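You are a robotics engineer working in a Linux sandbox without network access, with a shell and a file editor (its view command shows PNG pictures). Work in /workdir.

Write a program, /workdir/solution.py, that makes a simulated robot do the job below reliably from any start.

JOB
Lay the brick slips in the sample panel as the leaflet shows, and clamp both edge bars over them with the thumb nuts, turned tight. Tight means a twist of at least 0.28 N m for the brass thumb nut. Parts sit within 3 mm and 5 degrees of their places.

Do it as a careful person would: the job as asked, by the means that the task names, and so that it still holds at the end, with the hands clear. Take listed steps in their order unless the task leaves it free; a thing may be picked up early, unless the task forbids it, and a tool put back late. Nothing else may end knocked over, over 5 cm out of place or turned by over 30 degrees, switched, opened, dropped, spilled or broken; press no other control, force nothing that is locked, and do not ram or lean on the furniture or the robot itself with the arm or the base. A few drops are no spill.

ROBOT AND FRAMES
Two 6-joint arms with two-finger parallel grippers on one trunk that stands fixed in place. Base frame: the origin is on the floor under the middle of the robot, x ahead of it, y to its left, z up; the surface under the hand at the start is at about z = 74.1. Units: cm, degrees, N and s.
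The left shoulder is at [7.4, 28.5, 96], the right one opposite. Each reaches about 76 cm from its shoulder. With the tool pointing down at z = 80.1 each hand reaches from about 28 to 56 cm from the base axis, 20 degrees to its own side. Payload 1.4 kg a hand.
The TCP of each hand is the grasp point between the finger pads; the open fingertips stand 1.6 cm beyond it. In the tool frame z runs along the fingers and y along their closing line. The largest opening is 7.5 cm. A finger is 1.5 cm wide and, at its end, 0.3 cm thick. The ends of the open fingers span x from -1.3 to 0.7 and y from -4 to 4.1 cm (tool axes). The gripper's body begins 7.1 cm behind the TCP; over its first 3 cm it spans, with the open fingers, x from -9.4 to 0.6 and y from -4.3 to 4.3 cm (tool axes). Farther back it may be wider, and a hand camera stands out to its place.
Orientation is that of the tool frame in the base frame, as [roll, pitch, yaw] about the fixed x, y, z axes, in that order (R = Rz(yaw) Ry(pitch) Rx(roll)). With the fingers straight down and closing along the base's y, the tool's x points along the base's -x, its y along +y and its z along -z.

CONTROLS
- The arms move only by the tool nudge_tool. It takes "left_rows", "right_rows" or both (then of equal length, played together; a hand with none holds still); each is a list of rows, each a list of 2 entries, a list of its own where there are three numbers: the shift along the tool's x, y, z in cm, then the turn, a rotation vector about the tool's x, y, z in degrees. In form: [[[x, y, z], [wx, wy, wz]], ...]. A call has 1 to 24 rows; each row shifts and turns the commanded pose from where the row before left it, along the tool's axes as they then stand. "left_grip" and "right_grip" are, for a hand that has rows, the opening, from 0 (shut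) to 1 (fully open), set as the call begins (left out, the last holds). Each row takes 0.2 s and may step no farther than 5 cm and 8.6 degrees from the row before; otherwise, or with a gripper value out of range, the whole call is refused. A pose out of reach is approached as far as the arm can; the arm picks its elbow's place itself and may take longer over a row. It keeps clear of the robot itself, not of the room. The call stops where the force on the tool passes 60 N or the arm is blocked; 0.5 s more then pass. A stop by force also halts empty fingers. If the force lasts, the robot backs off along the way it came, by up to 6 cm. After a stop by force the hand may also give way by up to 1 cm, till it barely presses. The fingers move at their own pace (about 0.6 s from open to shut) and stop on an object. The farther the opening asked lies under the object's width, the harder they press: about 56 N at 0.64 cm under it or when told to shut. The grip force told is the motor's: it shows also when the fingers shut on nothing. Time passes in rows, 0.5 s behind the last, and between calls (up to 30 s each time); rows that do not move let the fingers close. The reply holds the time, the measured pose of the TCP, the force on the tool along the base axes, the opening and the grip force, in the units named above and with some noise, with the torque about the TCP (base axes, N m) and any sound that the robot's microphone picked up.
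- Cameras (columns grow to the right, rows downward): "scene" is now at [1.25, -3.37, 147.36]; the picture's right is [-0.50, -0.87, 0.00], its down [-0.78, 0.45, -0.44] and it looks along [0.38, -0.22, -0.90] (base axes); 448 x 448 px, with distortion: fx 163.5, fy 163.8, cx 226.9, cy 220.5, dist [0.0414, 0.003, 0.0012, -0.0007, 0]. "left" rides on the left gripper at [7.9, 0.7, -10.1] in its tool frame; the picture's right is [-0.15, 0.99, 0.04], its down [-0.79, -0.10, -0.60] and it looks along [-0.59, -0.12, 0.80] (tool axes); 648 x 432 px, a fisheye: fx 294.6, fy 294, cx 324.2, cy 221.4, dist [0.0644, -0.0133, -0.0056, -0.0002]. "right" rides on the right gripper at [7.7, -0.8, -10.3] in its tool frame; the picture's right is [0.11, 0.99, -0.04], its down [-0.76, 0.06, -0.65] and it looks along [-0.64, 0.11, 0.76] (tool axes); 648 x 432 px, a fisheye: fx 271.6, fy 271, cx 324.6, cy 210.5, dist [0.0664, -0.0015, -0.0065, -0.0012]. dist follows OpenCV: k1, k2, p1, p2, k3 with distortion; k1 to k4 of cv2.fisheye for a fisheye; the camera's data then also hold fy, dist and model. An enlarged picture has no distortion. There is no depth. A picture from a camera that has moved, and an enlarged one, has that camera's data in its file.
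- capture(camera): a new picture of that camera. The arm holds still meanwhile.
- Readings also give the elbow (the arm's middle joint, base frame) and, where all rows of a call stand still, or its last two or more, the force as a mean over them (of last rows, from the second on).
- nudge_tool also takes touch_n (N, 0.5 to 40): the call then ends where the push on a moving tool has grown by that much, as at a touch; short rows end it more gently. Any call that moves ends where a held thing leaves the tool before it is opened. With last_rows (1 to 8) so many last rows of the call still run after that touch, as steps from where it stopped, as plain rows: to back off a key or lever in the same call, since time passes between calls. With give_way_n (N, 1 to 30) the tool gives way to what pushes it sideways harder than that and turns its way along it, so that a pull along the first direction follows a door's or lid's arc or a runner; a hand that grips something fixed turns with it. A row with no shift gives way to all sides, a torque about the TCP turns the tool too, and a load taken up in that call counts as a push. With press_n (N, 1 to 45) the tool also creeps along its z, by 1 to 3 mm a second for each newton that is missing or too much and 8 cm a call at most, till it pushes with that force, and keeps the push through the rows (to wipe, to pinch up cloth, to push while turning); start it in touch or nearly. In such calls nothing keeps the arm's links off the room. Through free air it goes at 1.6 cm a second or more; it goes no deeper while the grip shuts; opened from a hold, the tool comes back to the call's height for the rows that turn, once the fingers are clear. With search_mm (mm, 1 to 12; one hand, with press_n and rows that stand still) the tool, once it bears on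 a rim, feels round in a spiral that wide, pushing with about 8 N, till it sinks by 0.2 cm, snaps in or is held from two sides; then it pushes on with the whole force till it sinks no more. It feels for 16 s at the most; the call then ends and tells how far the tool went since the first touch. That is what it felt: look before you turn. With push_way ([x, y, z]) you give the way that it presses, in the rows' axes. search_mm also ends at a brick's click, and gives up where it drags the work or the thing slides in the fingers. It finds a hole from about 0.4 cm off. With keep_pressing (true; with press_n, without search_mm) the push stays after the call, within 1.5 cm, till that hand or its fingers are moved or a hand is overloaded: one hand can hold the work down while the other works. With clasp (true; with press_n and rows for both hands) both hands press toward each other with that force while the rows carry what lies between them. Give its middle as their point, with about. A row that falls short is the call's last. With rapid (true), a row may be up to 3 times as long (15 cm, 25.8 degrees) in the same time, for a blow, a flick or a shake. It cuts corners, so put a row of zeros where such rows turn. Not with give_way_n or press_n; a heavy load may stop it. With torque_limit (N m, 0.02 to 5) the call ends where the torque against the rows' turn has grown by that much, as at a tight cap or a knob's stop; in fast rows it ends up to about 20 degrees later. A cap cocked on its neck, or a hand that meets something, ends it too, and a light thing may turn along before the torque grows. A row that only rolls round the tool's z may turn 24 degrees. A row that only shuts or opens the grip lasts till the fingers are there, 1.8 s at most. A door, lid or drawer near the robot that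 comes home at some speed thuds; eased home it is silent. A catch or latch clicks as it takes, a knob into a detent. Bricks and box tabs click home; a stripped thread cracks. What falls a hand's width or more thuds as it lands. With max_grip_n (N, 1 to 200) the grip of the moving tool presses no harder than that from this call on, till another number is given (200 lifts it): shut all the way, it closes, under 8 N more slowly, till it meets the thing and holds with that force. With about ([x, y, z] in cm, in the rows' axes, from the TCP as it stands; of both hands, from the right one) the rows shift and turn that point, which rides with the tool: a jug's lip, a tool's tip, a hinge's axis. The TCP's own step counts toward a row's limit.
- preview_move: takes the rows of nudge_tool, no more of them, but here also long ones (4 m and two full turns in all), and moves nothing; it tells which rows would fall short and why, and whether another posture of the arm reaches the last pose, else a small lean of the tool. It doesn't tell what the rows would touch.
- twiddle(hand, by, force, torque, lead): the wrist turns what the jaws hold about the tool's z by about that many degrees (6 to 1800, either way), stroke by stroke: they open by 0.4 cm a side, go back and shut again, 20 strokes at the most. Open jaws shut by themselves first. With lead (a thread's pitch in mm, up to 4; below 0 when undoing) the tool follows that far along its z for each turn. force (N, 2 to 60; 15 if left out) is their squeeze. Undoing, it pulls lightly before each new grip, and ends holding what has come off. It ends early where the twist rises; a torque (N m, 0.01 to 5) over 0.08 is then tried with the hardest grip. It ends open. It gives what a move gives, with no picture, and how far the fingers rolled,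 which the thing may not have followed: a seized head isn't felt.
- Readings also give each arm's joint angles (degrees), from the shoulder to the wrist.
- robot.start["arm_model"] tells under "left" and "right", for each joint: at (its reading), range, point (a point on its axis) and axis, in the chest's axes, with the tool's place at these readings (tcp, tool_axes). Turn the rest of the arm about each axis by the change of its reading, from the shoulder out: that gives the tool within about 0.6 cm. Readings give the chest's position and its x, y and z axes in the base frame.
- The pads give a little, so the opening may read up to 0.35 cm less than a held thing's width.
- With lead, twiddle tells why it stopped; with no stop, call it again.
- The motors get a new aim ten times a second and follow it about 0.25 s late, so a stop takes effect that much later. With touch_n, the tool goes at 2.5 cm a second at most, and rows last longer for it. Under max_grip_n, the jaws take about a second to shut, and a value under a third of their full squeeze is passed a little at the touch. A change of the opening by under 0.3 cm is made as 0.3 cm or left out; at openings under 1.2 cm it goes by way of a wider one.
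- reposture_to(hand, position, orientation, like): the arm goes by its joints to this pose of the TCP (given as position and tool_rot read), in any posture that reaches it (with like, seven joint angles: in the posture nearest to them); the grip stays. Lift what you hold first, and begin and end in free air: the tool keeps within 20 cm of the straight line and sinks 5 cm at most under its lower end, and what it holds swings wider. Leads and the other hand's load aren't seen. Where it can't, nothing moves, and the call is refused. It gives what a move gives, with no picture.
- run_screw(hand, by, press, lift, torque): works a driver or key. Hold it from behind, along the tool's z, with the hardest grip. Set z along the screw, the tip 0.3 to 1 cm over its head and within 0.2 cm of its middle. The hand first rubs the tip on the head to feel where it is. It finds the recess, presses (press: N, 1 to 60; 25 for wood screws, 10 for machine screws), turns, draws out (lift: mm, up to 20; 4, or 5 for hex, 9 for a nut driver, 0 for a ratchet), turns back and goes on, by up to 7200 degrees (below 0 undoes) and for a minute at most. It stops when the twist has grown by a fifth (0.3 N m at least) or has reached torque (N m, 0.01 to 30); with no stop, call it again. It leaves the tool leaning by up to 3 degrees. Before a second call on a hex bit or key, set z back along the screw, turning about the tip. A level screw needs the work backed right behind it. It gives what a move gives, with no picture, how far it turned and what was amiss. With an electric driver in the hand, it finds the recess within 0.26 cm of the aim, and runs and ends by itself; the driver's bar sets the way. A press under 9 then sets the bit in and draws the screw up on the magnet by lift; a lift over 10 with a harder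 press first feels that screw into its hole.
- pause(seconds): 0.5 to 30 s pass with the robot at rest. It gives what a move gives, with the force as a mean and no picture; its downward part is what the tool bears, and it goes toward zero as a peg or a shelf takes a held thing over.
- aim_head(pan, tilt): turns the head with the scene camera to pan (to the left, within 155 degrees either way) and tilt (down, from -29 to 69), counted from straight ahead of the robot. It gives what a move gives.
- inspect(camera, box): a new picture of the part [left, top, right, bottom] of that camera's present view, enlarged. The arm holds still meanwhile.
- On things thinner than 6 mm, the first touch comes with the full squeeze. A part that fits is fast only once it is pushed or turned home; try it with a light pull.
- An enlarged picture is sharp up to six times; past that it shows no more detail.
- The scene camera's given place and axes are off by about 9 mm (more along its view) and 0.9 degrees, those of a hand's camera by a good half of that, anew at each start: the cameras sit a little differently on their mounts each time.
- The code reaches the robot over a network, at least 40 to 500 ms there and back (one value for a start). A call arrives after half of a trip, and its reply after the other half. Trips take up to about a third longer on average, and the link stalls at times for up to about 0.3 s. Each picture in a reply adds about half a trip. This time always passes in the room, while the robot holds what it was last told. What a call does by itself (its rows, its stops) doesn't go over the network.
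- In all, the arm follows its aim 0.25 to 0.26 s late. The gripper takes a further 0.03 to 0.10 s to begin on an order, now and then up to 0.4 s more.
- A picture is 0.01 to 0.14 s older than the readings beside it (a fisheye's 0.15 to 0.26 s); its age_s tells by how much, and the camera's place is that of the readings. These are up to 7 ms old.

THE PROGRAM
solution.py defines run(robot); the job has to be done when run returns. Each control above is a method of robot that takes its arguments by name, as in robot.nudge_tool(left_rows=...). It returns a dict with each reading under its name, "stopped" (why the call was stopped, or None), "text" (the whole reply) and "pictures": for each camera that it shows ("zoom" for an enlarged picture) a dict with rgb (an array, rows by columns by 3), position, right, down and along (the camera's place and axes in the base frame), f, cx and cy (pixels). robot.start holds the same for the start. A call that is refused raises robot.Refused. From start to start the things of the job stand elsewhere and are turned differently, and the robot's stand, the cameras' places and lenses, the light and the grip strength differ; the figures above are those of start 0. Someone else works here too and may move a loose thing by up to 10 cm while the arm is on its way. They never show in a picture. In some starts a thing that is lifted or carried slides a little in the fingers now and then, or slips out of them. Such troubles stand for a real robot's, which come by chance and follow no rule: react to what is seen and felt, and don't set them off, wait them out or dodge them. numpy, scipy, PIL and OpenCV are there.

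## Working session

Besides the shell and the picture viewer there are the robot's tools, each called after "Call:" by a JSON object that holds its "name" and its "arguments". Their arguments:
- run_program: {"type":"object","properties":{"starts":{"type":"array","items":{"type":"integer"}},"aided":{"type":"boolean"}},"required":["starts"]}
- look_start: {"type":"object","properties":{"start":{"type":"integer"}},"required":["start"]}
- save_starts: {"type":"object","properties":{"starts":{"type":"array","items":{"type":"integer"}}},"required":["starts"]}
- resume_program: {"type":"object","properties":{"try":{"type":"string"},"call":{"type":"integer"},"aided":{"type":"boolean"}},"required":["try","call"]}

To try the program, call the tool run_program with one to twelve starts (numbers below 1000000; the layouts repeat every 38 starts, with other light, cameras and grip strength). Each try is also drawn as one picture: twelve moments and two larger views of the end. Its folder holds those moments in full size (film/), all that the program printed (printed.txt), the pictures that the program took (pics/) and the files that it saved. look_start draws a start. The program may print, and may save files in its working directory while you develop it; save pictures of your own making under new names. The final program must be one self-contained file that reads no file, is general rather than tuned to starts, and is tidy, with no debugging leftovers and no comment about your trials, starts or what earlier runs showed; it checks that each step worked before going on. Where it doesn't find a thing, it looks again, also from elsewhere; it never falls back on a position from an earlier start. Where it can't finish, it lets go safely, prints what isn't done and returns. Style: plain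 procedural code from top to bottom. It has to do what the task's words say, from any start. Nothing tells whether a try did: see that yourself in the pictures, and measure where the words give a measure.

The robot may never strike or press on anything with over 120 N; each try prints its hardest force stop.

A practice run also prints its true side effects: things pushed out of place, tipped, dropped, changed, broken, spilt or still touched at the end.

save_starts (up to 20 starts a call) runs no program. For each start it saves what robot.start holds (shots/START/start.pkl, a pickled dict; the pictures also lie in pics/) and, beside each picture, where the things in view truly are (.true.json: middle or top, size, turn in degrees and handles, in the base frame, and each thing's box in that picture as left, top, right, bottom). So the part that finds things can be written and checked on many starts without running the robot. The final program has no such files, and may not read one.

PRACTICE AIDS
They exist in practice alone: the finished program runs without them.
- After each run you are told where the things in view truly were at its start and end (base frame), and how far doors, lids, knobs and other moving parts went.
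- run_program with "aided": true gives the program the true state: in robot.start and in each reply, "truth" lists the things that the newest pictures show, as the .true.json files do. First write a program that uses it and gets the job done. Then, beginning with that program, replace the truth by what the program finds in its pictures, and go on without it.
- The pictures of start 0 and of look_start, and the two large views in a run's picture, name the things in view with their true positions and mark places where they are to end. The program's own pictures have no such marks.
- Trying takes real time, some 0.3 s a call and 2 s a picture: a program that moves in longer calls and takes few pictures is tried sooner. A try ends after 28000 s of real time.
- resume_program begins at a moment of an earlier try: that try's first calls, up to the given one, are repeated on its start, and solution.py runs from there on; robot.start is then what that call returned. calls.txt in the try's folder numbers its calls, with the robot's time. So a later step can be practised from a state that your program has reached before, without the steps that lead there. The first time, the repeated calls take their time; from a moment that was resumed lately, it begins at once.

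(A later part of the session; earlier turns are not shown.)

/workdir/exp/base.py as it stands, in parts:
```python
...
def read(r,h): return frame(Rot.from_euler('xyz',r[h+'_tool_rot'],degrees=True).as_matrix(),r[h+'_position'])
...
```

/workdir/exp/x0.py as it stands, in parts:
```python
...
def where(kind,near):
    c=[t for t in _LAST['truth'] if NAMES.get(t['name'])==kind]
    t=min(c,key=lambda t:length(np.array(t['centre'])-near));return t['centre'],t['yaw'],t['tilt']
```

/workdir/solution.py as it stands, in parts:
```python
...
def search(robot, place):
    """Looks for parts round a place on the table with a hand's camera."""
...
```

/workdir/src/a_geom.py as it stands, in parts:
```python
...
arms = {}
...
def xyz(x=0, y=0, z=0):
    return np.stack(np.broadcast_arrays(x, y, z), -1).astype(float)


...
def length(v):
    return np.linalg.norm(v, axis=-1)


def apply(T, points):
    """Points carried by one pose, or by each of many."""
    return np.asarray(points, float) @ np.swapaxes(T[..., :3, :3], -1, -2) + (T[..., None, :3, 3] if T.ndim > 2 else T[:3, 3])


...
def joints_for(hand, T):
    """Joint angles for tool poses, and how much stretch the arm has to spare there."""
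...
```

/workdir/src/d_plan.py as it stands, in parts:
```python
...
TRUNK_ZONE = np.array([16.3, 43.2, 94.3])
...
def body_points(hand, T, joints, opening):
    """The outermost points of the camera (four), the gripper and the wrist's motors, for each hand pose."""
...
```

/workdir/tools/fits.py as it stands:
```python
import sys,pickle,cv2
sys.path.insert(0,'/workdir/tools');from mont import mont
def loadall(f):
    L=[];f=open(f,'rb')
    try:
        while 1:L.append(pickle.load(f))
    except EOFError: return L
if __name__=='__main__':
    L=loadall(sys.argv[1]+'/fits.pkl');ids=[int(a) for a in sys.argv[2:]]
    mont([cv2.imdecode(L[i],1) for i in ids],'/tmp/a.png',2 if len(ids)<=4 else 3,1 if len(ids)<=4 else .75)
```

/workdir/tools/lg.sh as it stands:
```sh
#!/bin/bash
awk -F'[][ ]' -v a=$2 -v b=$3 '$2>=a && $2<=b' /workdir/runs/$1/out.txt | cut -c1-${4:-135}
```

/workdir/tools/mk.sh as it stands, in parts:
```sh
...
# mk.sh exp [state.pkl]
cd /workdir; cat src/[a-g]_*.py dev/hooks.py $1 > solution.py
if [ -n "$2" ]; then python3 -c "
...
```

```bash
cd /workdir && cat > /tmp/t.py <<'E'
exec(open('/workdir/tools/srch.py').read())
m,out=pickle.load(open('runs/037_start9/probe.pkl','rb'));h='right';arms[h]=dict(mount=m)
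out=[o for o in out if 'other arm' not in o[2]]
T=np.array([o[1] for o in out]);op=np.array([o[0] for o in out]);ok=np.array([o[2].startswith('every') for o in out]);J=joints_for(h,T)[0]
def room(B):
    d=xyz(B[...,0],abs(B[...,1]),B[...,2])-TRUNK_ZONE
    return d.max(-1)
def rround(B):
    d=xyz(B[...,0],abs(B[...,1]),B[...,2])-(TRUNK_ZONE-2.5)
    return np.where(d.max(-1)>0,length(np.maximum(d,0)),d.max(-1))-2.5
print(m[:3,3])
# carve tool frame slice y=0, +-3
for y in (-.8,3.5,-3.5):
    print('y',y,'x=',list(range(-12,13,2)))
    for z in range(-20,1,2):
        P=xyz(np.arange(-12,13,2),y,z);print('%4d'%z,rround(apply(T[ok],P)).min(0).round(1))
B=np.array([body_points(h,t[None],j[None],o)[0] for t,j,o in zip(T,J,op)])
print(rround(B[ok]).min(0).round(1))
R=room(B)
k=~ok&(R.min(1)>-.2);print(k.sum(),(ok&(R.min(1)>-.2)).sum())
print(np.c_[R[k,4:].min(1),R[k,4:].argmin(1)+4,R[k,:4].min(1),op[k],T[k,:3,3],J[k]].round(1))
E
python3 /tmp/t.py
```

```text
[  8.49  -0.82 -10.26]
y -0.8 x= [-12, -10, -8, -6, -4, -2, 0, 2, 4, 6, 8, 10, 12]
 -20 [ 5.6  6.2  5.8  5.1  4.3  3.7  3.1  2.1  0.7  0.2  0.3 -0.6 -1.6]
 -18 [ 4.2  4.7  4.6  4.5  4.1  3.5  2.2  0.9 -0.2 -0.3 -1.  -1.6 -2.3]
 -16 [ 3.2  3.4  3.5  3.8  3.7  2.9  1.3 -0.2 -1.7 -2.3 -2.7 -3.4 -4.1]
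 -14 [ 2.2  2.4  2.8  3.4  3.7  2.6  0.9 -0.4 -2.2 -3.9 -4.5 -5.2 -5.8]
 -12 [ 1.5  2.   2.7  3.3  3.6  2.5  0.6 -1.3 -2.2 -4.  -5.7 -6.3 -6.9]
 -10 [ 1.3  2.   2.6  3.3  3.6  2.7  0.7 -1.2 -3.  -4.2 -5.5 -7.4 -8.5]
  -8 [ 1.2  1.9  2.5  2.   2.2  2.5  1.1 -0.7 -2.5 -4.3 -5.3 -7.2 -9.1]
  -6 [ 0.   0.3  0.9  0.3  0.6  0.6 -0.  -0.8 -2.5 -4.1 -5.9 -7.6 -9.4]
  -4 [-2.  -1.5 -0.9 -0.7 -0.4 -1.  -1.9 -2.5 -3.1 -4.1 -6.1 -8.  -9.9]
  -2 [ -3.2  -3.2  -2.6  -1.6  -2.3  -1.6  -2.9  -3.8  -5.   -5.6  -6.4  -8.3 -10.2]
   0 [ -4.1  -4.7  -2.9  -1.3  -2.4  -1.6  -2.7  -4.5  -5.5  -6.6  -7.4  -8.8 -10.6]
y 3.5 x= [-12, -10, -8, -6, -4, -2, 0, 2, 4, 6, 8, 10, 12]
 -20 [ 2.1  2.6  2.7  1.6  0.6  0.   0.4 -0.5 -1.3 -2.9 -3.6 -3.5 -3.7]
 -18 [ 1.2  1.6  1.9  1.2  0.2 -0.4  0.2 -1.  -2.4 -2.6 -3.3 -3.2 -3.7]
 -16 [ 0.2  1.1  1.6  1.8  1.   0.3 -0.5 -1.5 -2.3 -3.4 -4.1 -4.6 -4.9]
 -14 [-0.5  0.8  1.6  1.9  2.   1.1 -0.2 -1.6 -3.  -4.3 -4.6 -5.1 -5.8]
 -12 [-0.4  0.8  1.6  1.9  1.9  1.3 -0.3 -2.2 -4.  -4.5 -5.7 -6.3 -6.9]
 -10 [-0.4  0.9  1.6  1.6  0.8  0.6 -0.2 -1.8 -3.7 -4.6 -5.7 -7.1 -8.4]
  -8 [-0.3  0.8  0.4  0.1 -0.  -0.2 -0.4 -1.5 -3.4 -5.2 -5.7 -7.2 -8.8]
  -6 [-0.5 -0.8 -0.9 -0.6 -0.1 -0.7 -1.9 -2.6 -3.4 -4.8 -5.8 -7.4 -9.2]
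  -4 [-1.9 -1.9 -1.5 -0.4 -0.1 -0.5 -1.8 -2.6 -3.5 -4.6 -6.  -7.6 -9.4]
  -2 [-3.9 -2.9 -1.7 -1.1 -1.2 -1.3 -2.2 -3.2 -4.3 -5.4 -6.3 -7.9 -9.9]
   0 [ -4.1  -2.9  -1.7  -1.1  -2.   -3.   -2.8  -3.   -4.6  -5.7  -7.1  -8.4 -10.3]
y -3.5 x= [-12, -10, -8, -6, -4, -2, 0, 2, 4, 6, 8, 10, 12]
 -20 [ 4.4  3.8  3.7  3.8  3.   1.5  0.6  0.6 -0.1 -0.9 -1.7 -2.3 -2.9]
 -18 [ 3.6  3.1  2.6  2.3  2.   1.4  0.5  0.2 -0.6 -1.4 -1.9 -2.8 -3.8]
 -16 [ 1.9  1.4  1.2  1.2  1.1  0.9 -0.2 -1.6 -2.2 -2.9 -3.6 -4.3 -5. ]
 -14 [ 0.2  0.   0.3  0.8  1.   1.   0.  -1.4 -2.9 -4.4 -5.4 -6.  -6.7]
 -12 [-1.1 -0.5  0.1  0.8  0.9  0.7  0.5 -0.5 -2.4 -4.3 -6.1 -6.4 -7.9]
 -10 [-1.2 -0.6  0.   0.7  0.9  0.7  0.5 -0.7 -2.4 -4.1 -6.1 -8.  -8.5]
  -8 [-1.3 -0.7 -0.   0.6  0.9  0.7  0.5 -0.8 -2.5 -4.2 -5.9 -7.8 -9.7]
  -6 [-1.4 -0.7 -0.1 -0.4 -0.5 -0.3 -0.  -1.  -2.7 -4.4 -6.2 -8.1 -9.7]
  -4 [ -1.1  -0.8  -1.   -2.4  -2.5  -1.5  -1.9  -2.5  -3.1  -4.6  -6.5  -8.5 -10.4]
  -2 [ -2.8  -2.2  -1.6  -2.5  -2.7  -3.2  -3.9  -4.5  -5.   -5.6  -6.9  -8.8 -10.8]
   0 [ -4.5  -4.   -3.4  -2.5  -4.2  -4.   -4.1  -5.6  -6.7  -7.6  -8.1  -9.2 -11.1]
[-7.  -6.5 -6.9 -6.9  0.3 -1.2 -0.8 -0.3 -1.3  0.2 -0.5 -0.9 -1.3 -0.3 -1.3 -1.5  9.6 14.2 11.3 13.5  7.8  7.1  9.3 10.9  4.6  5.4 -1.   0.5]
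34 369
[[   0.6   12.     4.6    7.5   15.7  -37.3   90.5  -50.6  -36.3  145.6   63.3   91.8   50.1]
 [  -0.1   10.    13.3    7.5   16.6  -47.9   76.9  -61.2   24.2  131.2   44.5   73.   -99.7]
 [  -0.    12.     4.2    7.5   17.6  -46.6   77.1  -65.    14.7  143.5   23.8   90.    53.7]
 [   0.1   12.     2.4    7.5   19.6  -44.    86.4  -56.1    0.2  132.8   50.5   87.4   38.1]
 [   0.2   27.     0.4    7.5   15.3  -49.3   77.   -71.     2.4  160.3   -2.5   91.7   43. ]
 [   0.1   14.     4.6    7.5   16.5  -38.3   88.2  -13.9  -12.3  142.2   56.5  105.5  -15.4]
 [   0.4    4.    14.3    7.5   24.8  -42.    77.1  -44.8   12.5  146.5   22.4   88.8   94.3]
 [   1.1   12.     2.9    7.5   20.7  -41.9   76.9  -55.3   38.   122.    47.3   78.8   28.3]
 [   1.    26.    -0.1    7.5   24.8  -39.3   78.3  -31.4   -1.   157.1    7.8   72.5  -49. ]
 [   1.2   14.     3.5    7.5   15.5  -29.5   91.7   -3.5  -50.4  146.6   77.3   71.6  -90. ]
 [   2.2   13.     0.8    7.5   20.8  -30.9   88.5   17.9  -22.2  145.7   51.   113.5   17.6]
 [   1.2   12.     1.4    7.5   17.6  -39.8   90.1  -29.5  -37.7  148.    49.7  100.1    1.3]
 [   0.3   12.     3.8    7.5   17.7  -22.1   85.7   11.9   11.7  133.2   61.1   81.4   40.1]
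 [   0.1    6.    14.5    7.5   14.8  -50.2   77.   -67.8   12.8  144.    28.9   74.5 -109.7]
 [  -0.    14.     0.5    7.5   18.5  -36.2   82.1    1.9   13.8  141.2   46.   106.3  -27.6]
 [  -0.2   14.     0.7    7.5   16.5  -48.5   77.5  -61.3    2.3  156.3    5.3   78.2  -44.6]
 [  -0.1   10.    10.7    7.5   19.1  -47.5   82.7  -59.9  -10.6  151.6   29.8   66.8  -98.5]
 [   1.5   12.     0.5    7.5   19.5  -39.4   80.8  -24.9   25.8  127.    52.3  105.5   21.9]
 [   0.4   12.     1.4    7.5   20.8  -42.5   77.1  -51.1   21.2  137.    30.1   85.4   31.2]
 [   0.3   27.    15.     7.5   18.1  -52.    77.   -65.3    7.8  154.4    6.4   69.8 -108.5]
 [  -0.1   13.     1.1    0.    18.7  -41.    86.6  -38.5  -10.8  140.6   47.    95.1   10.6]
 [   0.9   14.     2.8    0.    16.5  -43.5   85.8  -34.3    1.1  136.5   50.8  100.9  -29.1]
 [  -0.2   13.     0.8    0.    17.   -45.7   77.1  -64.9    5.9  154.2   11.6   88.7   42. ]
 [  -0.2    7.    14.6    0.    15.3  -50.7   76.9  -38.8   22.7  144.4   26.5  113.2 -112.6]
 [   0.1   14.     0.6    0.    19.6  -19.4   90.2   44.3  -34.8  146.9   45.8  101.8   20.9]
 [   0.8   12.     0.9    0.    17.   -13.5   84.8   33.6   -0.2  141.1   39.8   72.2   37.1]
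 [  -0.2   26.    10.6    0.    17.   -47.8   77.1  -36.3   12.1  152.6   16.9  102.4  -93. ]
 [   1.4   12.     1.9    0.    18.4  -43.9   90.4  -67.2  -19.3  139.5   48.5   67.5   -5.1]
 [   0.9   12.     0.9    0.    17.5  -44.    87.7  -43.6  -16.1  141.7   44.2   99.     4.6]
 [   1.1   14.     1.9    0.    18.8  -22.5   91.6   45.9  -35.9  144.    56.7  111.8   32.7]
 [   0.2   26.     7.8    0.    20.3  -45.    77.   -47.     1.7  158.9    7.3  103.6   75.3]
 [   0.3   12.    -0.1    0.    17.9  -43.7   87.9  -30.6  -22.4  147.5   39.6  109.2   -3.7]
 [   0.9   14.     2.9    0.    16.9  -40.3   92.   -19.   -41.8  147.4   53.6  110.4   -5.2]
 [   1.6   12.     0.9    0.    21.5  -37.    90.3  -20.4  -36.   147.1   45.9   98.2   15.9]]
```

```bash
cd /workdir && cat > /tmp/t.py <<'E'
exec(open('/workdir/tools/srch.py').read())
m,out=pickle.load(open('runs/037_start9/probe.pkl','rb'));h='right';arms[h]=dict(mount=m)
out=[o for o in out if 'other arm' not in o[2]]
T=np.array([o[1] for o in out]);op=np.array([o[0] for o in out]);ok=np.array([o[2].startswith('every') for o in out]);J=joints_for(h,T)[0]
def room(B): return (xyz(B[...,0],abs(B[...,1]),B[...,2])-TRUNK_ZONE).max(-1)
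B=np.array([body_points(h,t[None],j[None],o)[0] for t,j,o in zip(T,J,op)])
camok=(xyz(B[:,:4,0],abs(B[:,:4,1]),B[:,:4,2])-(15.1,42.1,92.8)).max(-1).min(1)>0
R=room(B)[:,4:].min(1);k=camok&(R>.3)
print('accepted',k.sum(),'of them bad',(k&~ok).sum(),'rejected good',(camok&~k&ok).sum())
P=xyz(*np.meshgrid(np.arange(-11,4,1.),np.arange(-6,6.1,1),np.arange(-20,0,1.))).reshape(-1,3)
Q=room(apply(T,P))
for it in range(5):
    hit=Q<.3;sc=hit[k&~ok].sum(0)-0.4*hit[k&ok].sum(0);i=sc.argmax()
    print(P[i],hit[k&~ok,i].sum(),hit[k&ok,i].sum());k&=~hit[:,i]
print(np.c_[R,op,T[:,:3,3],J][k&~ok].round(1))
for E in ([(0.6,y,z) for y in (-3,0,3) for z in (-7.3,-10,-13)],[(0.6,y,z) for y in (-4.3,0,4.3) for z in (-7.3,-10,-13)],[(0.6,y,z) for y in (-4.3,-1.4,1.4,4.3) for z in (-7.3,-10,-12.5)],[(0.6,y,z) for y in (-4.3,-1.4,1.4,4.3) for z in (-7.3,-11,-15)]):
    k=camok&(R>.3)&(room(apply(T,E)).min(1)>.3);print(k.sum(),(k&~ok).sum())
E
python3 /tmp/t.py
```

```text
accepted 417 of them bad 20 rejected good 68
[ 2.  0. -4.] 7 6
[  3.  -1. -19.] 2 0
[ -8.  -6. -17.] 1 0
[ 2. -4. -9.] 1 0
[-5.  1. -1.] 1 0
[[   1.1    7.5   20.7  -41.9   76.9  -55.3   38.   122.    47.3   78.8   28.3]
 [   2.2    7.5   20.8  -30.9   88.5   17.9  -22.2  145.7   51.   113.5   17.6]
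 [   1.5    7.5   19.5  -39.4   80.8  -24.9   25.8  127.    52.3  105.5   21.9]
 [   0.4    7.5   20.8  -42.5   77.1  -51.1   21.2  137.    30.1   85.4   31.2]
 [   0.3    7.5   18.1  -52.    77.   -65.3    7.8  154.4    6.4   69.8 -108.5]
 [   0.9    0.    16.9  -40.3   92.   -19.   -41.8  147.4   53.6  110.4   -5.2]
 [   1.6    0.    21.5  -37.    90.3  -20.4  -36.   147.1   45.9   98.2   15.9]
 [   2.5    0.    21.1  -25.    86.6    5.1  -15.5  144.9   45.4   74.5  -11.3]]
416 20
412 20
411 20
408 19
```

```bash
cd /workdir && tools/lg.sh 036_start9 108 142 150 | grep -v "fit_panel" | tail -75
```

```text
[108 t290]   travel right 2 [31.84  4.06 80.99] [49. 46. 75. 61. 90. 64.]
[109 t290]    fit#88 fit_part 0.82 [-0.27 -0.21 -0.08 -0.05 -0.33 -0.26]
[110 t292]   move [ 0.07 -0.03  0.07  0.    0.17 -0.55] lead [-0.12  0.07  0.06] [-3.3, -1.3, 2.1]
[111 t292]    fit#89 fit_part 0.77 [ 0.08 -0.08  0.   -0.05  0.08  0.25]
[112 t294]   move [ 0.03  0.08  0.    0.26 -0.11  0.21] lead [-0.02  0.08  0.07] [-0.2, 0.3, 1.2]
[114 t297]   move [ 0.45  0.49  1.16  1.34 -1.05  0.28] lead [0.38 0.61 1.2 ] [-0.3, 0.2, -4.3]
[115 t297]    fit#90 fit_part 0.68 [-0.   -0.    0.   -0.    0.29 -0.01]
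[115 t297]    fit#91 fit_part 0.88 [ 0.01 -0.03  0.08 -0.    0.15 -0.08]
[115 t297] PICKED right yellow slip 9 vs plan [-0.01 -0.02  0.1  -0.28  0.21  0.19] open 6.08 6.12
[116 t303]   travel right 1 [ 33.6  -34.37  79.88] [-16.  18. 126.  39.  90.  84.]
[117 t303]    fit#92 fit_part 0.75 [-0.   -0.   -0.    0.    0.13  0.01]
[117 t303]    fit#93 fit_part 0.76 [-0.01 -0.01 -0.06  0.02  0.15  0.05]
[118 t304]   move [ 0.01 -0.16  0.16 -0.53 -0.19  0.01] lead [ 0.01 -0.16  0.15] [3.3, 0.4, -3.5]
[118 t304]   settle True 1 [ 0.01 -0.16  0.11 -0.53 -0.19  0.01]
[119 t305]   move [-0.12  0.01 -0.26  0.07  0.32  0.08] lead [-0.11 -0.23 -0.08] [-0.5, -0.6, 0.9]
[120 t305]    fit#95 fit_part 0.81 [ 0.   -0.    0.   -0.    0.12 -0.  ]
[120 t305]   lined 2 [ 0.01  0.02  0.25  0.31  0.02 -0.02] true [-0.01  0.05  0.21  0.  ]
[121 t306]   move [ 0.05 -0.03  0.03 -0.1   0.23 -0.06] lead [-0.05 -0.23 -0.06] [0.0, -0.3, 1.2]
[122 t307]   move [ 0.09  0.08  0.03  0.23 -0.13  0.06] lead [ 0.04 -0.2  -0.03] [-2.5, -0.4, -0.3]
[123 t308]   move [-0.03  0.02 -0.14 -0.07 -0.07  0.17] lead [ 0.   -0.24 -0.17] [-0.7, -0.6, 0.4]
[124 t308]    fit#97 fit_part 0.82 [ 0.    0.   -0.    0.   -0.1   0.01]
[126 t312]   move [ 0.14 -0.12  0.01 -0.02 -0.04 -0.  ] lead [ 0.14 -0.29 -0.09] [2.3, -0.9, -2.6]
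[127 t312]    fit#100 fit_part 0.88 [ 0.06 -0.01 -0.01  0.   -0.02 -0.03]
[127 t312]    fit#101 fit_part 0.79 [-0.24  0.11  0.01 -0.    0.08  0.02]
[127 t312]    fit#102 fit_part 0.45 [ 0.44  0.08 -0.01  0.    0.01 -0.55]
[127 t312]    fit#103 fit_part 0.66 [ 0.09 -0.29 -0.03  0.02 -0.04 -0.07]
[127 t312]    fit#104 fit_part 0.64 [ 0.09  0.28 -0.03 -0.01 -0.02  0.1 ]
[127 t312] SEATED right 1 12 [-0.06  0.01 -0.01 -0.    0.02 -0.03] true [-0.11  0.04  0.11  0.  ]
[127 t312] ADVANCE yellow slip
[129 t320]   travel right 2 [  1.49 -55.61  97.6 ] [-98.   6.  99.  79.  91.   6.]
[131 t328]   travel left 2 [28.53 23.94 81.05] [ 17.   3. 139.  39.  80. -87.]
[132 t328]    fit#105 fit_part 0.85 [ 0.23  0.28 -0.53  0.12 -0.21 -0.52]
[133 t330]   move [-0.01  0.1   0.05 -0.12 -0.09  0.09] lead [0.04 0.04 0.11] [-1.7, -0.7, 3.2]
[134 t330]    fit#106 fit_part 0.83 [ 0.04 -0.13  0.06  0.15  0.06  0.21]
[135 t332]   move [-0.07 -0.06 -0.1   0.14 -0.08 -0.28] lead [ 0.   -0.02  0.04] [-0.6, -0.1, 3.0]
[137 t335]   move [ 0.47 -0.13  0.36 -0.36 -1.06 -0.01] lead [ 0.5  -0.17  0.39] [-0.3, 0.2, -5.0]
[138 t335]    fit#107 fit_part 0.48 [-0.01  0.    0.    0.01  0.23 -0.03]
[138 t335]    fit#108 fit_part 0.79 [-0.04  0.06  0.02  0.13  0.23  0.06]
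[138 t335] PICKED left yellow slip 9 vs plan [-0.15  0.06 -0.02  0.18  0.07 -0.24] open 6.08 6.12
[139 t340]   travel left 1 [ 35.72 -12.14  80.06] [ 56.  65.  42.  66.  83. -40.]
[140 t340]    fit#109 fit_part 0.61 [-0.   -0.   -0.   -0.   -0.09  0.02]
[140 t340]    fit#110 fit_part 0.61 [-0.01 -0.01 -0.01  0.06 -0.02  0.08]
[140 t340]    fit#111 fit_part 0.61 [-0.01 -0.01 -0.02  0.18 -0.01  0.08]
[141 t342]   move [-0.03 -0.11  0.53 -0.23  0.22 -0.25] lead [ 0.   -0.07  0.53] [4.6, -6.4, -3.2]
[142 t342]    fit#113 fit_part 0.47 [ 0.    0.   -0.    0.    0.08  0.01]
[142 t342]    fit#114 fit_part 0.47 [-0.    0.   -0.01  0.04  0.07  0.02]
[142 t342]    fit#115 fit_part 0.47 [-0.    0.   -0.01  0.14  0.07  0.02]
```

```bash
cd /workdir && tools/lg.sh 036_start9 142 166 150 | head -64; cat tools/fz.py
```

```text
[142 t342]    fit#113 fit_part 0.47 [ 0.    0.   -0.    0.    0.08  0.01]
[142 t342]    fit#114 fit_part 0.47 [-0.    0.   -0.01  0.04  0.07  0.02]
[142 t342]    fit#115 fit_part 0.47 [-0.    0.   -0.01  0.14  0.07  0.02]
[142 t342]    fit#116 fit_panel 0.73 [ 0.02 -0.04 -0.5   0.07 -0.11 -0.05]
[143 t343]   move [-0.06  0.02  0.08 -0.08  0.13  0.1 ] lead [-0.05 -0.05  0.61] [4.4, -4.4, -2.1]
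[143 t343]   settle True 1 [-0.06  0.02  0.11 -0.08  0.13  0.1 ]
[144 t343]    fit#117 fit_part 0.45 [-0.    0.    0.    0.   -0.08 -0.  ]
[144 t343]    fit#118 fit_part 0.48 [-0.02  0.01 -0.01 -0.01  0.13 -0.01]
[144 t343]    fit#119 fit_part 0.45 [-0.02  0.01 -0.03  0.31 -0.03 -0.03]
[144 t343]    fit#120 fit_panel 0.75 [ 0.19  0.07  0.53 -0.03 -0.06 -0.04]
[145 t345]   move [ 0.14 -0.31  0.57 -0.55 -0.09 -0.09] lead [ 0.08 -0.36  1.16] [-2.0, 4.6, -2.6]
[146 t346]   move [-0.01  0.11 -0.21  0.15 -0.07  0.17] lead [ 0.02 -0.29  0.39] [-6.0, 8.1, -1.7]
[146 t346]   settle True 2 [-0.01  0.11 -0.21  0.15 -0.07  0.17]
[147 t346]    fit#121 fit_part 0.52 [ 0.   -0.   -0.    0.   -0.1   0.01]
[147 t346]    fit#122 fit_part 0.52 [ 0.   -0.   -0.    0.09 -0.09  0.04]
[147 t346]    fit#123 fit_part 0.52 [-0.   -0.   -0.    0.26 -0.09  0.04]
[147 t346]    fit#124 fit_panel 0.73 [-0.01 -0.13 -0.01 -0.44 -0.16 -0.2 ]
[148 t347]   move [-0.16  0.02  0.08  0.02  0.18  0.07] lead [-0.19 -0.3   0.47] [-5.5, 4.8, -3.4]
[149 t348]   move [ 0.02  0.08 -0.04 -0.   -0.01  0.07] lead [-0.07 -0.15  0.43] [7.0, -10.3, -3.5]
[149 t348]   settle True 2 [ 0.02  0.08 -0.18 -0.   -0.01  0.07]
[150 t348]    fit#125 fit_part 0.48 [ 0.    0.   -0.    0.   -0.05 -0.01]
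[150 t348]    fit#126 fit_part 0.48 [-0.01  0.01 -0.02  0.13 -0.08 -0.05]
[150 t348]    fit#127 fit_part 0.48 [-0.01  0.01 -0.04  0.45 -0.09 -0.06]
[150 t348]    fit#128 fit_panel 0.77 [-0.06  0.08  0.09  0.19  0.08  0.11]
[151 t349]   move [ 0.08 -0.08  0.15 -0.07 -0.2  -0.18] lead [-0.09 -0.3   0.58] [4.7, -7.3, -3.0]
[151 t349]   settle True 1 [ 0.08 -0.08  0.05 -0.07 -0.2  -0.18]
[151 t349]   lined 11 [-0.07 -0.08 -0.05 -0.2   0.05  0.18] true [ 0.03 -0.25  0.01  1.  ]
[152 t350]   move [ 0.01 -0.01 -0.01  0.14 -0.02 -0.14] lead [-0.06 -0.29  0.57] [1.8, -3.8, -2.0]
[153 t351]   move [ 0.   -0.1  -0.15  0.05  0.09  0.24] lead [ 0.02 -0.33  0.42] [-6.5, 8.2, -1.3]
[154 t352]   move [-0.05  0.14 -0.47  0.26  0.16 -0.19] lead [-0.03 -0.19 -0.05] [-1.3, 3.1, -0.1]
[155 t352]    fit#129 fit_part 0.48 [ 0.    0.   -0.    0.    0.07 -0.  ]
[155 t352]    fit#130 fit_part 0.49 [-0.    0.01 -0.02  0.07  0.01 -0.02]
[155 t352]    fit#131 fit_part 0.49 [-0.    0.01 -0.02  0.24 -0.   -0.03]
[155 t352]    fit#132 fit_panel 0.72 [-0.05  0.07 -0.07  0.14  0.15  0.17]
[156 t353]   move [ 0.18 -0.14  0.4  -0.37 -0.4  -0.  ] lead [ 0.06 -0.42  0.35] [-7.9, 9.7, -2.9]
[157 t353]    fit#133 fit_part 0.46 [ 0.   -0.   -0.    0.   -0.03 -0.  ]
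[157 t353]    fit#134 fit_part 0.47 [ 0.02 -0.    0.    0.1  -0.18 -0.03]
[157 t353]    fit#135 fit_part 0.47 [ 0.02 -0.01 -0.    0.39 -0.19 -0.04]
[157 t353]    fit#136 fit_panel 0.73 [ 0.    0.03  0.08  0.12  0.03 -0.01]
[158 t354]   move [-0.02 -0.01 -0.02 -0.23 -0.04  0.01] lead [ 0.02 -0.44  0.34] [1.9, -2.4, -2.9]
[158 t354]   settle True 1 [-0.02 -0.01 -0.02 -0.23 -0.04  0.01]
[159 t354]    fit#137 fit_part 0.47 [ 0.    0.   -0.    0.   -0.04  0.01]
[159 t354]    fit#138 fit_part 0.47 [-0.    0.   -0.01  0.08 -0.05  0.01]
[159 t354]    fit#139 fit_part 0.47 [-0.   -0.   -0.02  0.26 -0.05  0.  ]
[159 t354]    fit#140 fit_panel 0.73 [-0.01  0.03 -0.02 -0.03 -0.07 -0.03]
[159 t354]   lined 4 [-0.02 -0.01  0.01 -0.04  0.33  0.03] true [ 0.01 -0.05  0.01  1.  ]
[160 t356]   move [-0.11  0.07  0.14  0.3   0.33  0.11] lead [-0.08 -0.35  0.48] [7.3, -11.5, -3.6]
[161 t357]   move [ 0.05 -0.06 -0.04  0.07 -0.04 -0.16] lead [ 0.07 -0.35  0.44] [1.9, -2.4, -0.9]
[162 t358]   move [-0.03  0.04 -0.44 -0.04 -0.03  0.13] lead [ 0.05 -0.31 -0.  ] [-5.7, 8.8, 0.2]
[163 t358]    fit#141 fit_part 0.47 [ 0.    0.   -0.    0.    0.05 -0.01]
[163 t358]    fit#142 fit_part 0.47 [-0.    0.01 -0.02  0.11  0.   -0.06]
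[163 t358]    fit#143 fit_part 0.47 [-0.01  0.   -0.03  0.37 -0.02 -0.07]
[163 t358]    fit#144 fit_panel 0.72 [-0.05 -0.04 -0.09  0.06  0.11  0.15]
[164 t359]   move [ 0.07 -0.04  0.64 -0.19 -0.17 -0.09] lead [ 0.12 -0.36  0.63] [4.0, -6.6, -3.3]
[165 t359]    fit#145 fit_part 0.46 [ 0.   -0.   -0.    0.    0.03 -0.02]
[165 t359]    fit#146 fit_part 0.47 [ 0.01 -0.   -0.01  0.16 -0.18 -0.09]
[165 t359]    fit#147 fit_part 0.47 [ 0.01 -0.   -0.02  0.53 -0.19 -0.11]
[165 t359]    fit#148 fit_panel 0.73 [ 0.03 -0.01  0.12  0.1   0.    0.06]
[166 t360]   move [ 0.03 -0.02  0.13  0.05 -0.1  -0.04] lead [ 0.14 -0.38  0.73] [4.1, -5.4, -3.9]
[166 t360]   settle True 1 [ 0.03 -0.02  0.13  0.05 -0.1  -0.04]
import sys,cv2,numpy as np
sys.path.insert(0,'/workdir/tools');from mont import mont;from fits import loadall
# zoomed crops round the overlay: fz.py run half ids...
L=loadall('/workdir/runs/'+sys.argv[1]+'/fits.pkl');h=int(sys.argv[2]);ims=[]
for i in map(int,sys.argv[3:]):
    im=cv2.imdecode(L[i],1);g=np.argwhere((im[...,1].astype(int)-im[...,0]>70)&(im[...,1].astype(int)-im[...,2]>70))
    c=np.clip((g.min(0)+g.max(0))//2 if len(g) else [216,324],h,np.array(im.shape[:2])-h)
    z=cv2.resize(im[c[0]-h:c[0]+h,c[1]-h:c[1]+h],(400,400),interpolation=cv2.INTER_CUBIC);cv2.putText(z,str(i),(3,15),0,.6,(0,255,255),2);ims.append(z)
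mont(ims,'/tmp/a.png',min(3,len(ims)))
```

```bash
cd /workdir && tools/lg.sh 036_start7 500 609 150 | grep -v "fit#\|settle" | awk 'NR<=62'
```

```text
[500 t734]   move [ 0.23 -0.1  -0.13 -0.24 -0.4   0.18] lead [-0.3  -0.12  0.37] [5.6, -14.6, -2.5]
[501 t736]   move [ 0.09 -0.17 -0.13 -0.32  0.01 -0.1 ] lead [-0.25 -0.23  0.23] [-1.5, 4.8, 0.3]
[503 t740]   move [ 0.33 -1.16  2.32 -3.22 -0.89 -0.01] lead [-0.05 -1.21  2.62] [-0.5, 0.3, -5.0]
[504 t740] PICKED left edge bar 12 vs plan [-0.03  0.01 -0.13  0.15  0.15  0.01] open 3.94 4.04
[506 t746]   move [ 0.3  -0.08  0.21 -0.07 -0.56  0.61] lead [ 0.3  -0.05  0.26] [-1.4, 0.0, -1.6]
[506 t746]   travel left 2 [42.36  4.31 82.46] [ 42.  25. 114.   7. 114.  34.]
[508 t747]   move [-0.02 -0.17  0.43 -0.44 -0.45 -0.13] lead [ 0.41 -0.07  0.7 ] [-1.8, 2.3, -4.1]
[509 t748]   move [-0.62  0.38 -0.84  1.03  1.13 -0.18] lead [-0.15  0.31 -0.33] [0.2, 0.4, 0.1]
[511 t749]   move [-0.   -0.26  0.14 -0.2  -0.08 -0.2 ] lead [-0.18  0.17 -0.1 ] [0.6, 0.2, 0.7]
[512 t750]   move [ 0.05 -0.21  0.2  -0.3  -0.15 -0.35] lead [0.04 0.21 0.11] [-1.5, 3.3, -2.3]
[513 t751]   move [ 0.08 -0.23  0.26 -0.49 -0.19  0.1 ] lead [ 0.11 -0.03  0.37] [0.8, 1.2, -4.2]
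[514 t752]   move [ 0.05  0.02 -0.06  0.09 -0.07 -0.14] lead [ 0.18 -0.    0.29] [-2.7, 2.6, -2.4]
[516 t753]   move [ 0.06  0.42 -0.08  0.15  0.12  0.52] lead [-0.    0.07  0.19] [-0.7, -0.3, -3.0]
[517 t754]   move [ 0.11  0.02  0.14 -0.07 -0.07  0.16] lead [-0.02 -0.05  0.35] [0.3, -0.4, -1.5]
[518 t755]   move [ 0.13 -0.05  0.18 -0.14 -0.17  0.09] lead [ 0.12 -0.11  0.54] [1.3, -2.0, -4.0]
[519 t756]   move [ 0.07 -0.01 -0.03 -0.01 -0.06 -0.08] lead [ 0.19 -0.12  0.5 ] [-0.8, 0.0, -3.4]
[521 t758]   move [-0.21 -0.15 -0.06  0.08  0.16 -0.14] lead [ 0.11 -0.11  0.43] [-1.5, 1.4, -5.0]
[522 t759]   move [-0.18 -0.18  0.03 -0.04  0.19 -0.5 ] lead [0.17 0.04 0.47] [0.4, 0.7, -2.4]
[523 t760]   move [ 0.05 -0.15  0.06 -0.07 -0.44 -0.01] lead [ 0.19 -0.1   0.54] [0.0, 1.8, -3.8]
[524 t761]   move [-0.06  0.09 -0.08 -0.03  0.19 -0.1 ] lead [ 0.16 -0.01  0.45] [-1.0, 1.7, -2.7]
[526 t762]   move [ 0.3   0.38  0.03  0.21 -0.08  0.76] lead [ 0.14 -0.05  0.48] [1.6, -2.3, -3.4]
[527 t763]   move [ 0.14  0.    0.01  0.12 -0.06  0.01] lead [ 0.21 -0.12  0.5 ] [-1.3, -0.1, -2.8]
[528 t764]   move [ 0.01 -0.07 -0.   -0.27  0.04 -0.07] lead [ 0.23 -0.19  0.5 ] [-2.5, 2.4, -1.4]
[528 t764]   lined 20 [-0.08 -0.01 -0.13  0.04  0.27  0.08] true [-0.36  0.    0.05  0.  ]
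[529 t765]   move [ 0.03  0.05 -0.12  0.04 -0.07  0.04] lead [ 0.25 -0.13  0.37] [-1.4, 1.3, 0.8]
[530 t766]   move [-0.3   0.17 -0.39  0.41  0.43 -0.11] lead [-0.06  0.02 -0.04] [-2.0, -0.1, 1.4]
[531 t767]   move [-0.6   0.35 -0.79  0.98  1.42 -0.06] lead [-0.49  0.55 -0.87] [0.1, 0.9, 2.5]
[533 t769]   move [-0.07 -0.49  0.42 -0.2  -0.36 -0.86] lead [-0.39  0.39 -0.09] [1.2, 0.1, -2.8]
[535 t770]   move [ 0.41 -0.35  0.44 -0.85 -0.94  0.14] lead [0.01 0.06 0.38] [3.4, -2.2, -4.3]
[536 t771]   move [ 0.15 -0.12  0.11 -0.48 -0.45  0.17] lead [ 0.19 -0.08  0.46] [3.1, -3.8, -4.6]
[537 t772]   move [-0.04  0.11 -0.04  0.11  0.05  0.08] lead [0.16 0.02 0.39] [0.6, -1.7, -4.2]
[538 t773]   move [-0.08  0.09 -0.01  0.16  0.17 -0.18] lead [0.05 0.06 0.38] [3.1, -1.9, -3.5]
[540 t774]   move [ 0.1   0.08 -0.05 -0.11 -0.05  0.18] lead [0.06 0.02 0.34] [2.3, -2.5, -4.1]
[541 t775]   move [ 0.09  0.09  0.01 -0.1  -0.05  0.22] lead [0.09 0.03 0.35] [0.8, -1.5, -3.8]
[542 t776]   move [ 0.03  0.17 -0.1   0.19  0.15  0.15] lead [0.04 0.08 0.24] [2.4, -3.6, -5.9]
[543 t777]   move [0.02 0.18 0.06 0.12 0.14 0.26] lead [-0.02  0.16  0.3 ] [2.5, -1.7, -4.3]
[545 t778]   move [-0.19 -0.12 -0.05  0.18  0.13 -0.26] lead [-0.07  0.22  0.25] [4.5, -3.7, -4.5]
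[546 t779]   move [-0.15 -0.21  0.01 -0.05  0.04 -0.35] lead [-0.08  0.21  0.27] [2.4, -1.8, -4.1]
[547 t780]   move [-0.07 -0.15 -0.04 -0.05 -0.06 -0.2 ] lead [-0.08  0.15  0.23] [1.3, -0.5, -5.0]
[548 t781]   move [ 0.01 -0.06  0.02 -0.04 -0.06 -0.  ] lead [-0.06  0.1   0.25] [-0.3, 0.3, -3.2]
[550 t782]   move [ 0.25  0.22  0.04 -0.1  -0.06  0.58] lead [-0.03  0.04  0.29] [0.9, -1.8, -3.3]
[551 t784]   move [ 0.23  0.17  0.03  0.03 -0.05  0.34] lead [ 0.04 -0.    0.32] [0.7, -2.0, -3.5]
[552 t784]   move [ 0.09 -0.04  0.03  0.04 -0.05  0.04] lead [ 0.12 -0.05  0.35] [-1.6, 1.5, -0.8]
[553 t786]   move [ 0.02 -0.06 -0.08 -0.21 -0.23 -0.25] lead [ 0.14 -0.1   0.28] [-1.6, 1.4, -2.1]
[553 t786]   lined 21 [-0.07 -0.03  0.02 -0.23  0.2   0.25] true [-0.26  0.    0.25  0.  ]
[554 t786]   move [-0.35  0.29 -0.39  0.48  0.63  0.13] lead [-0.19  0.18 -0.16] [0.1, 1.1, 0.1]
[555 t788]   move [-0.05  0.04 -0.27  0.26  0.25 -0.01] lead [-0.25  0.27 -0.4 ] [-0.5, 0.3, 0.6]
[556 t789]   move [-0.53  0.4  -0.67  1.03  1.36 -0.11] lead [-0.78  0.61 -1.12] [-2.2, 2.0, 3.2]
[557 t790]   move [-0.5   0.38 -1.12  0.98  1.14  0.01] lead [-1.11  0.98 -1.71] [-3.3, 2.6, 4.1]
[559 t791]   move [-0.22 -0.72  0.26 -1.29 -0.56 -0.9 ] lead [-0.52  0.4  -0.22] [2.3, -0.7, -3.4]
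[561 t792]   move [ 0.36 -0.25  0.42 -0.66 -1.24  0.13] lead [-0.13  0.17  0.19] [3.1, -3.6, -4.0]
[562 t793]   move [ 0.24 -0.16  0.3  -0.69 -0.71 -0.03] lead [0.13 0.01 0.47] [1.9, -1.2, -3.8]
[563 t794]   move [-0.05  0.14 -0.07  0.16  0.24  0.32] lead [ 0.   -0.03  0.35] [2.0, -4.0, -4.1]
[564 t795]   move [-0.04  0.16 -0.06  0.37  0.26  0.1 ] lead [-0.07  0.07  0.29] [2.6, -3.4, -5.5]
[566 t796]   move [ 0.18  0.01  0.08 -0.11 -0.13  0.09] lead [0.05 0.03 0.39] [2.8, -3.3, -4.2]
[567 t798]   move [ 0.18  0.01  0.06 -0.17 -0.15  0.26] lead [ 0.17 -0.04  0.45] [-3.7, 2.8, -2.1]
[568 t798]   move [ 0.11 -0.04  0.2  -0.18 -0.14  0.09] lead [ 0.18 -0.23  0.65] [0.6, -0.8, -5.9]
[569 t800]   move [-0.03  0.1  -0.09  0.04  0.05  0.08] lead [ 0.16 -0.14  0.49] [-1.3, 1.4, -0.5]
[571 t801]   move [-0.21 -0.15 -0.03  0.07  0.07 -0.34] lead [ 0.11 -0.07  0.46] [-0.2, 1.0, -3.7]
[572 t802]   move [-0.22 -0.11 -0.08  0.22  0.16 -0.25] lead [ 0.01 -0.03  0.37] [2.4, -1.7, -3.9]
[573 t803]   move [-0.15 -0.03  0.01  0.14  0.07 -0.21] lead [-0.05  0.06  0.38] [2.3, -0.8, -3.5]
[574 t804]   move [ 0.1  -0.11  0.04 -0.21 -0.34  0.17] lead [ 0.04 -0.04  0.44] [0.4, 0.4, -3.6]
```

```bash
cd /workdir && tools/lg.sh 036_start7 504 533 150 | grep "fit#"; ids=$(tools/lg.sh 036_start7 504 527 150 | grep "fit_panel" | sed 's/.*fit#\([0-9]*\).*/\1/' | head -3); l=$(tools/lg.sh 036_start7 510 527 150 | grep "fit_part" | sed 's/.*fit#\([0-9]*\).*/\1/' | head -1); python3 tools/fits.py runs/036_start7 $ids $l
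```

```text
[504 t740]    fit#373 fit_part 0.38 [-0.01  0.    0.    0.01 -0.36  0.03]
[504 t740]    fit#374 fit_part 0.59 [-0.04  0.01  0.06  0.02  0.14  0.04]
[507 t746]    fit#375 fit_part 0.58 [-0.   -0.   -0.   -0.01 -0.12 -0.  ]
[507 t746]    fit#376 fit_part 0.55 [-0.04  0.01 -0.03 -0.12 -0.09 -0.07]
[507 t746]    fit#377 fit_panel 0.80 [ 0.08 -0.13  0.53 -0.28  0.07 -0.19]
[510 t748]    fit#378 fit_part 0.58 [-0.01 -0.   -0.   -0.01  0.06 -0.01]
[510 t748]    fit#379 fit_panel 0.81 [ 0.05 -0.01 -0.01 -0.1  -0.04  0.11]
[515 t752]    fit#380 fit_part 0.58 [-0.   -0.   -0.   -0.01  0.01 -0.01]
[515 t752]    fit#381 fit_panel 0.81 [-0.3   0.17  0.08  0.19 -0.01  0.41]
[520 t756]    fit#382 fit_part 0.58 [-0.   -0.   -0.   -0.01  0.01 -0.  ]
[520 t756]    fit#383 fit_panel 0.81 [ 0.23 -0.18  0.02 -0.04  0.07 -0.49]
[525 t761]    fit#384 fit_part 0.57 [-0.   -0.   -0.   -0.01 -0.01 -0.  ]
[525 t761]    fit#385 fit_panel 0.80 [-0.24  0.22 -0.03 -0.06 -0.01  0.53]
[532 t767]    fit#386 fit_part 0.55 [-0.   -0.   -0.   -0.01  0.01 -0.  ]
[532 t767]    fit#387 fit_panel 0.81 [ 0.33 -0.29 -0.13 -0.07 -0.06 -0.48]
```

View /tmp/a.png

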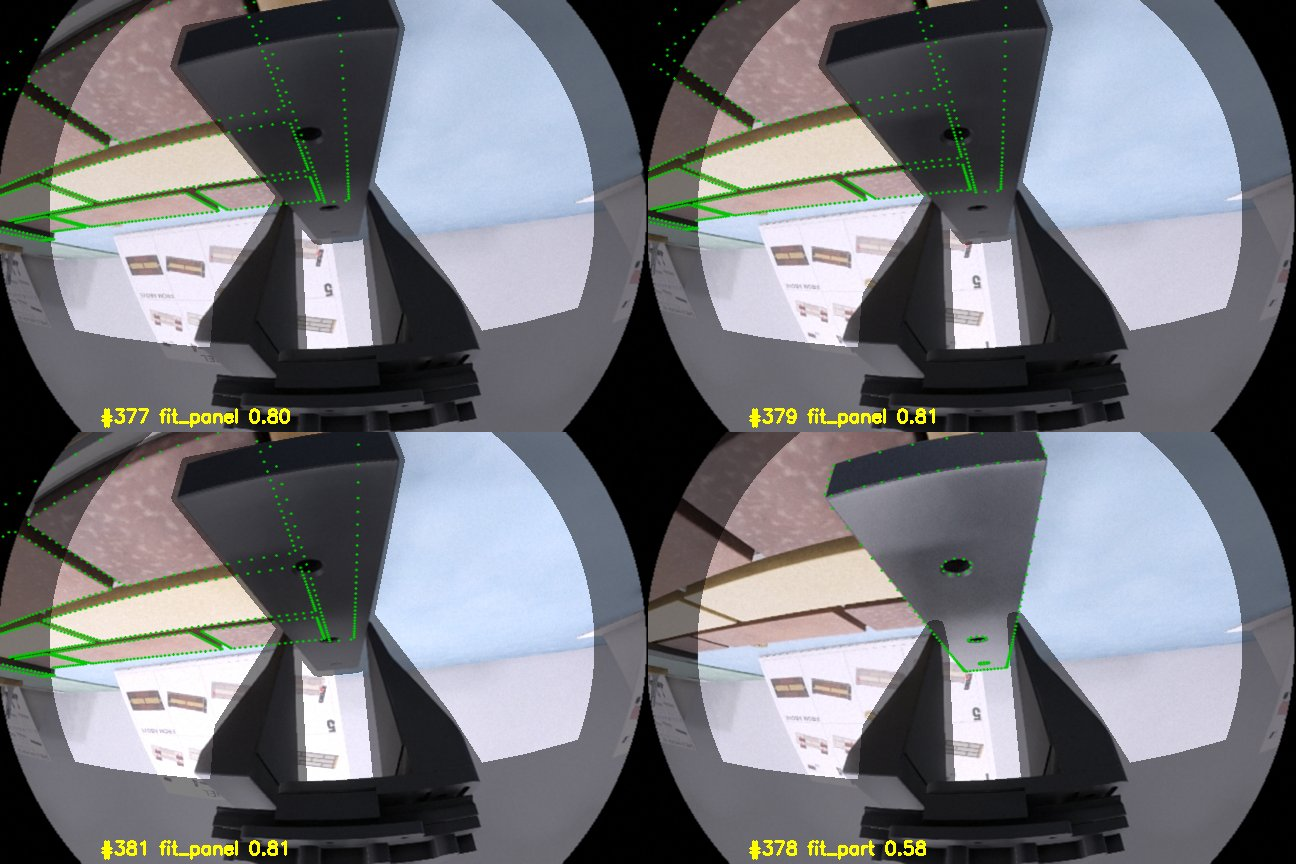

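```bash
cd /workdir && for s in 2 7 9 13 17 26 33 34; do echo == $s $(grep CALIBRATED runs/036_start$s/out.txt | awk '{print $4,$7}') " lined:" $(grep -E " lined |PICKED" runs/036_start$s/out.txt | awk '/PICKED/{printf " %s:",substr($4,1,1)} /lined/{printf "%s,",$4}'); done; for r in runs/035_*; do echo == $r $(grep CALIBRATED $r/out.txt | awk '{print $4,$7}') " lined:" $(grep -E " lined |PICKED" $r/out.txt | awk '/PICKED/{printf " %s:",substr($4,1,1)} /lined/{printf "%s,",$4}'); done
```

```text
== 2 left 0.06 right 0.13 left 0.06 right 0.14  lined: r:5, l:6, r:4, l: r:7, r:4, l:6, l:14, r:4, r:10, l:5, r:5, l: l:4,
== 7 left 0.40 right 0.13 left 0.39 right 0.13  lined: r:7, l:21,21,19,16, r:5, l: r:4, l:4, l:21,5, r:7, r:5, r:9, l:20,21,21,21, l:13,10, r:11, l: l:4,
== 9 left 0.10 right 0.20 left 0.07 right 0.17  lined: r:2, l:11,4,4,5, l:4, r:5, r:5,8, l:2, r:5, r:4, l:17, r:5,
== 13 left 0.20 right 0.14 left 0.16 right 0.14  lined: r:2, r: r:5, l:2, l: r:4, l:10, l:9, r:4, r:5, r:6, l:15,17,14, l:5, r:11,
== 17 left 0.09 right 0.14 left 0.10 right 0.15  lined: r:4, l:6, r:6, l:2, l:9, l:10,6,6, r:6, r:4, r:13, l:5,7,18, l: l: l:13, r: r:5,
== 26 left 0.04 right 0.07 left 0.06 right 0.10  lined: l:2, l:4, r:5, r:9, r:7, l:6, r:4, l:2, r:7, l:6, r: r:2,
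== 33 left 0.12 right 0.20 left 0.06 right 0.15  lined: r:2, l:8, r:4, r:5, r:2, l:6,11, r:4, r: r:12, r:7, l:7,6, r:5,
== 34 left 0.04 right 0.12 left 0.13 right 0.16  lined: r:2, l:15,6,6, r:6, l:6, l:6,4, r:2, l:2, r:5, l:15,7,7,13, l:16,5,17,7, l:4,6,10,7, l:5,6,10,16, l:16,8,16,14, l:19,9,9,15,
== runs/035_start17  lined:
== runs/035_start18  lined:
== runs/035_start19  lined:
== runs/035_start20  lined:
== runs/035_start22  lined:
== runs/035_start23  lined:
== runs/035_start24  lined:
== runs/035_start25  lined:
== runs/035_start26  lined:
== runs/035_start27  lined:
== runs/035_start28  lined:
== runs/035_start29  lined:
```

```bash
cd /workdir && for r in $(grep -l "play" runs/0[23]*/out.txt | grep -v 036); do echo $(basename $(dirname $r)) $(grep CALIBRATED $r | grep -o "\(left\|right\).*play [0-9.]*" | awk '{print $1,$NF}'); done
```

```text
(no output)
```

```bash
cd /workdir && cat > /tmp/t.py <<'E'
import glob,re,numpy as np
for f in sorted(glob.glob('runs/03[0-6]*/out.txt')):
    h=None;Y={'left':[],'right':[]};first=True;L={'left':[],'right':[]}
    for l in open(f):
        m=re.search('PICKED (\w+)',l)
        if m: h=m[1];first=True
        if 'fit_panel' in l and h:
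            if not first: Y[h].append(float(l.strip()[:-1].split()[-1]))
            first=False
        m=re.search(r'lined (\d+)',l)
        if m and h: L[h].append(int(m[1]))
    src=open(f.replace('out.txt','solution.py')).read()
    if Y['left'] or Y['right']: print(f[5:-8],re.findall(r'BASE_PLAY = (\S+)',src),[(h[0],len(y),np.percentile(np.abs(y),[50,75,90]).round(2).tolist(),round(np.mean(L[h]),1)) for h,y in Y.items() if y])
E
python3 /tmp/t.py 2>/dev/null
```

```text
033_start2 ['0.16'] [('l', 17, [0.05, 0.09, 0.17], np.float64(4.8)), ('r', 26, [0.04, 0.08, 0.18], np.float64(4.9))]
033_start3 ['0.16'] [('l', 25, [0.09, 0.11, 0.12], np.float64(7.5)), ('r', 22, [0.04, 0.09, 0.11], np.float64(4.5))]
033_start7 ['0.16'] [('l', 23, [0.09, 0.18, 0.23], np.float64(6.3)), ('r', 26, [0.09, 0.18, 0.21], np.float64(6.3))]
033_start8 ['0.16'] [('l', 10, [0.04, 0.08, 0.15], np.float64(2.7)), ('r', 30, [0.04, 0.12, 0.18], np.float64(4.7))]
036_start13 ['0.16'] [('l', 32, [0.08, 0.12, 0.16], np.float64(10.3)), ('r', 27, [0.06, 0.12, 0.15], np.float64(5.3))]
036_start17 ['0.16'] [('l', 39, [0.07, 0.11, 0.14], np.float64(8.2)), ('r', 24, [0.08, 0.12, 0.26], np.float64(6.3))]
036_start2 ['0.16'] [('l', 21, [0.06, 0.11, 0.14], np.float64(7.0)), ('r', 29, [0.07, 0.11, 0.19], np.float64(5.6))]
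036_start26 ['0.16'] [('l', 18, [0.09, 0.17, 0.19], np.float64(4.0)), ('r', 24, [0.11, 0.14, 0.18], np.float64(5.7))]
036_start33 ['0.16'] [('l', 21, [0.12, 0.17, 0.2], np.float64(7.6)), ('r', 30, [0.08, 0.14, 0.18], np.float64(5.1))]
036_start34 ['0.16'] [('l', 125, [0.11, 0.23, 0.31], np.float64(9.7)), ('r', 14, [0.07, 0.14, 0.17], np.float64(3.8))]
036_start7 ['0.16'] [('l', 66, [0.25, 0.43, 0.52], np.float64(15.5)), ('r', 30, [0.08, 0.13, 0.25], np.float64(6.9))]
036_start9 ['0.16'] [('l', 27, [0.08, 0.14, 0.18], np.float64(6.7)), ('r', 27, [0.1, 0.14, 0.18], np.float64(4.9))]
```

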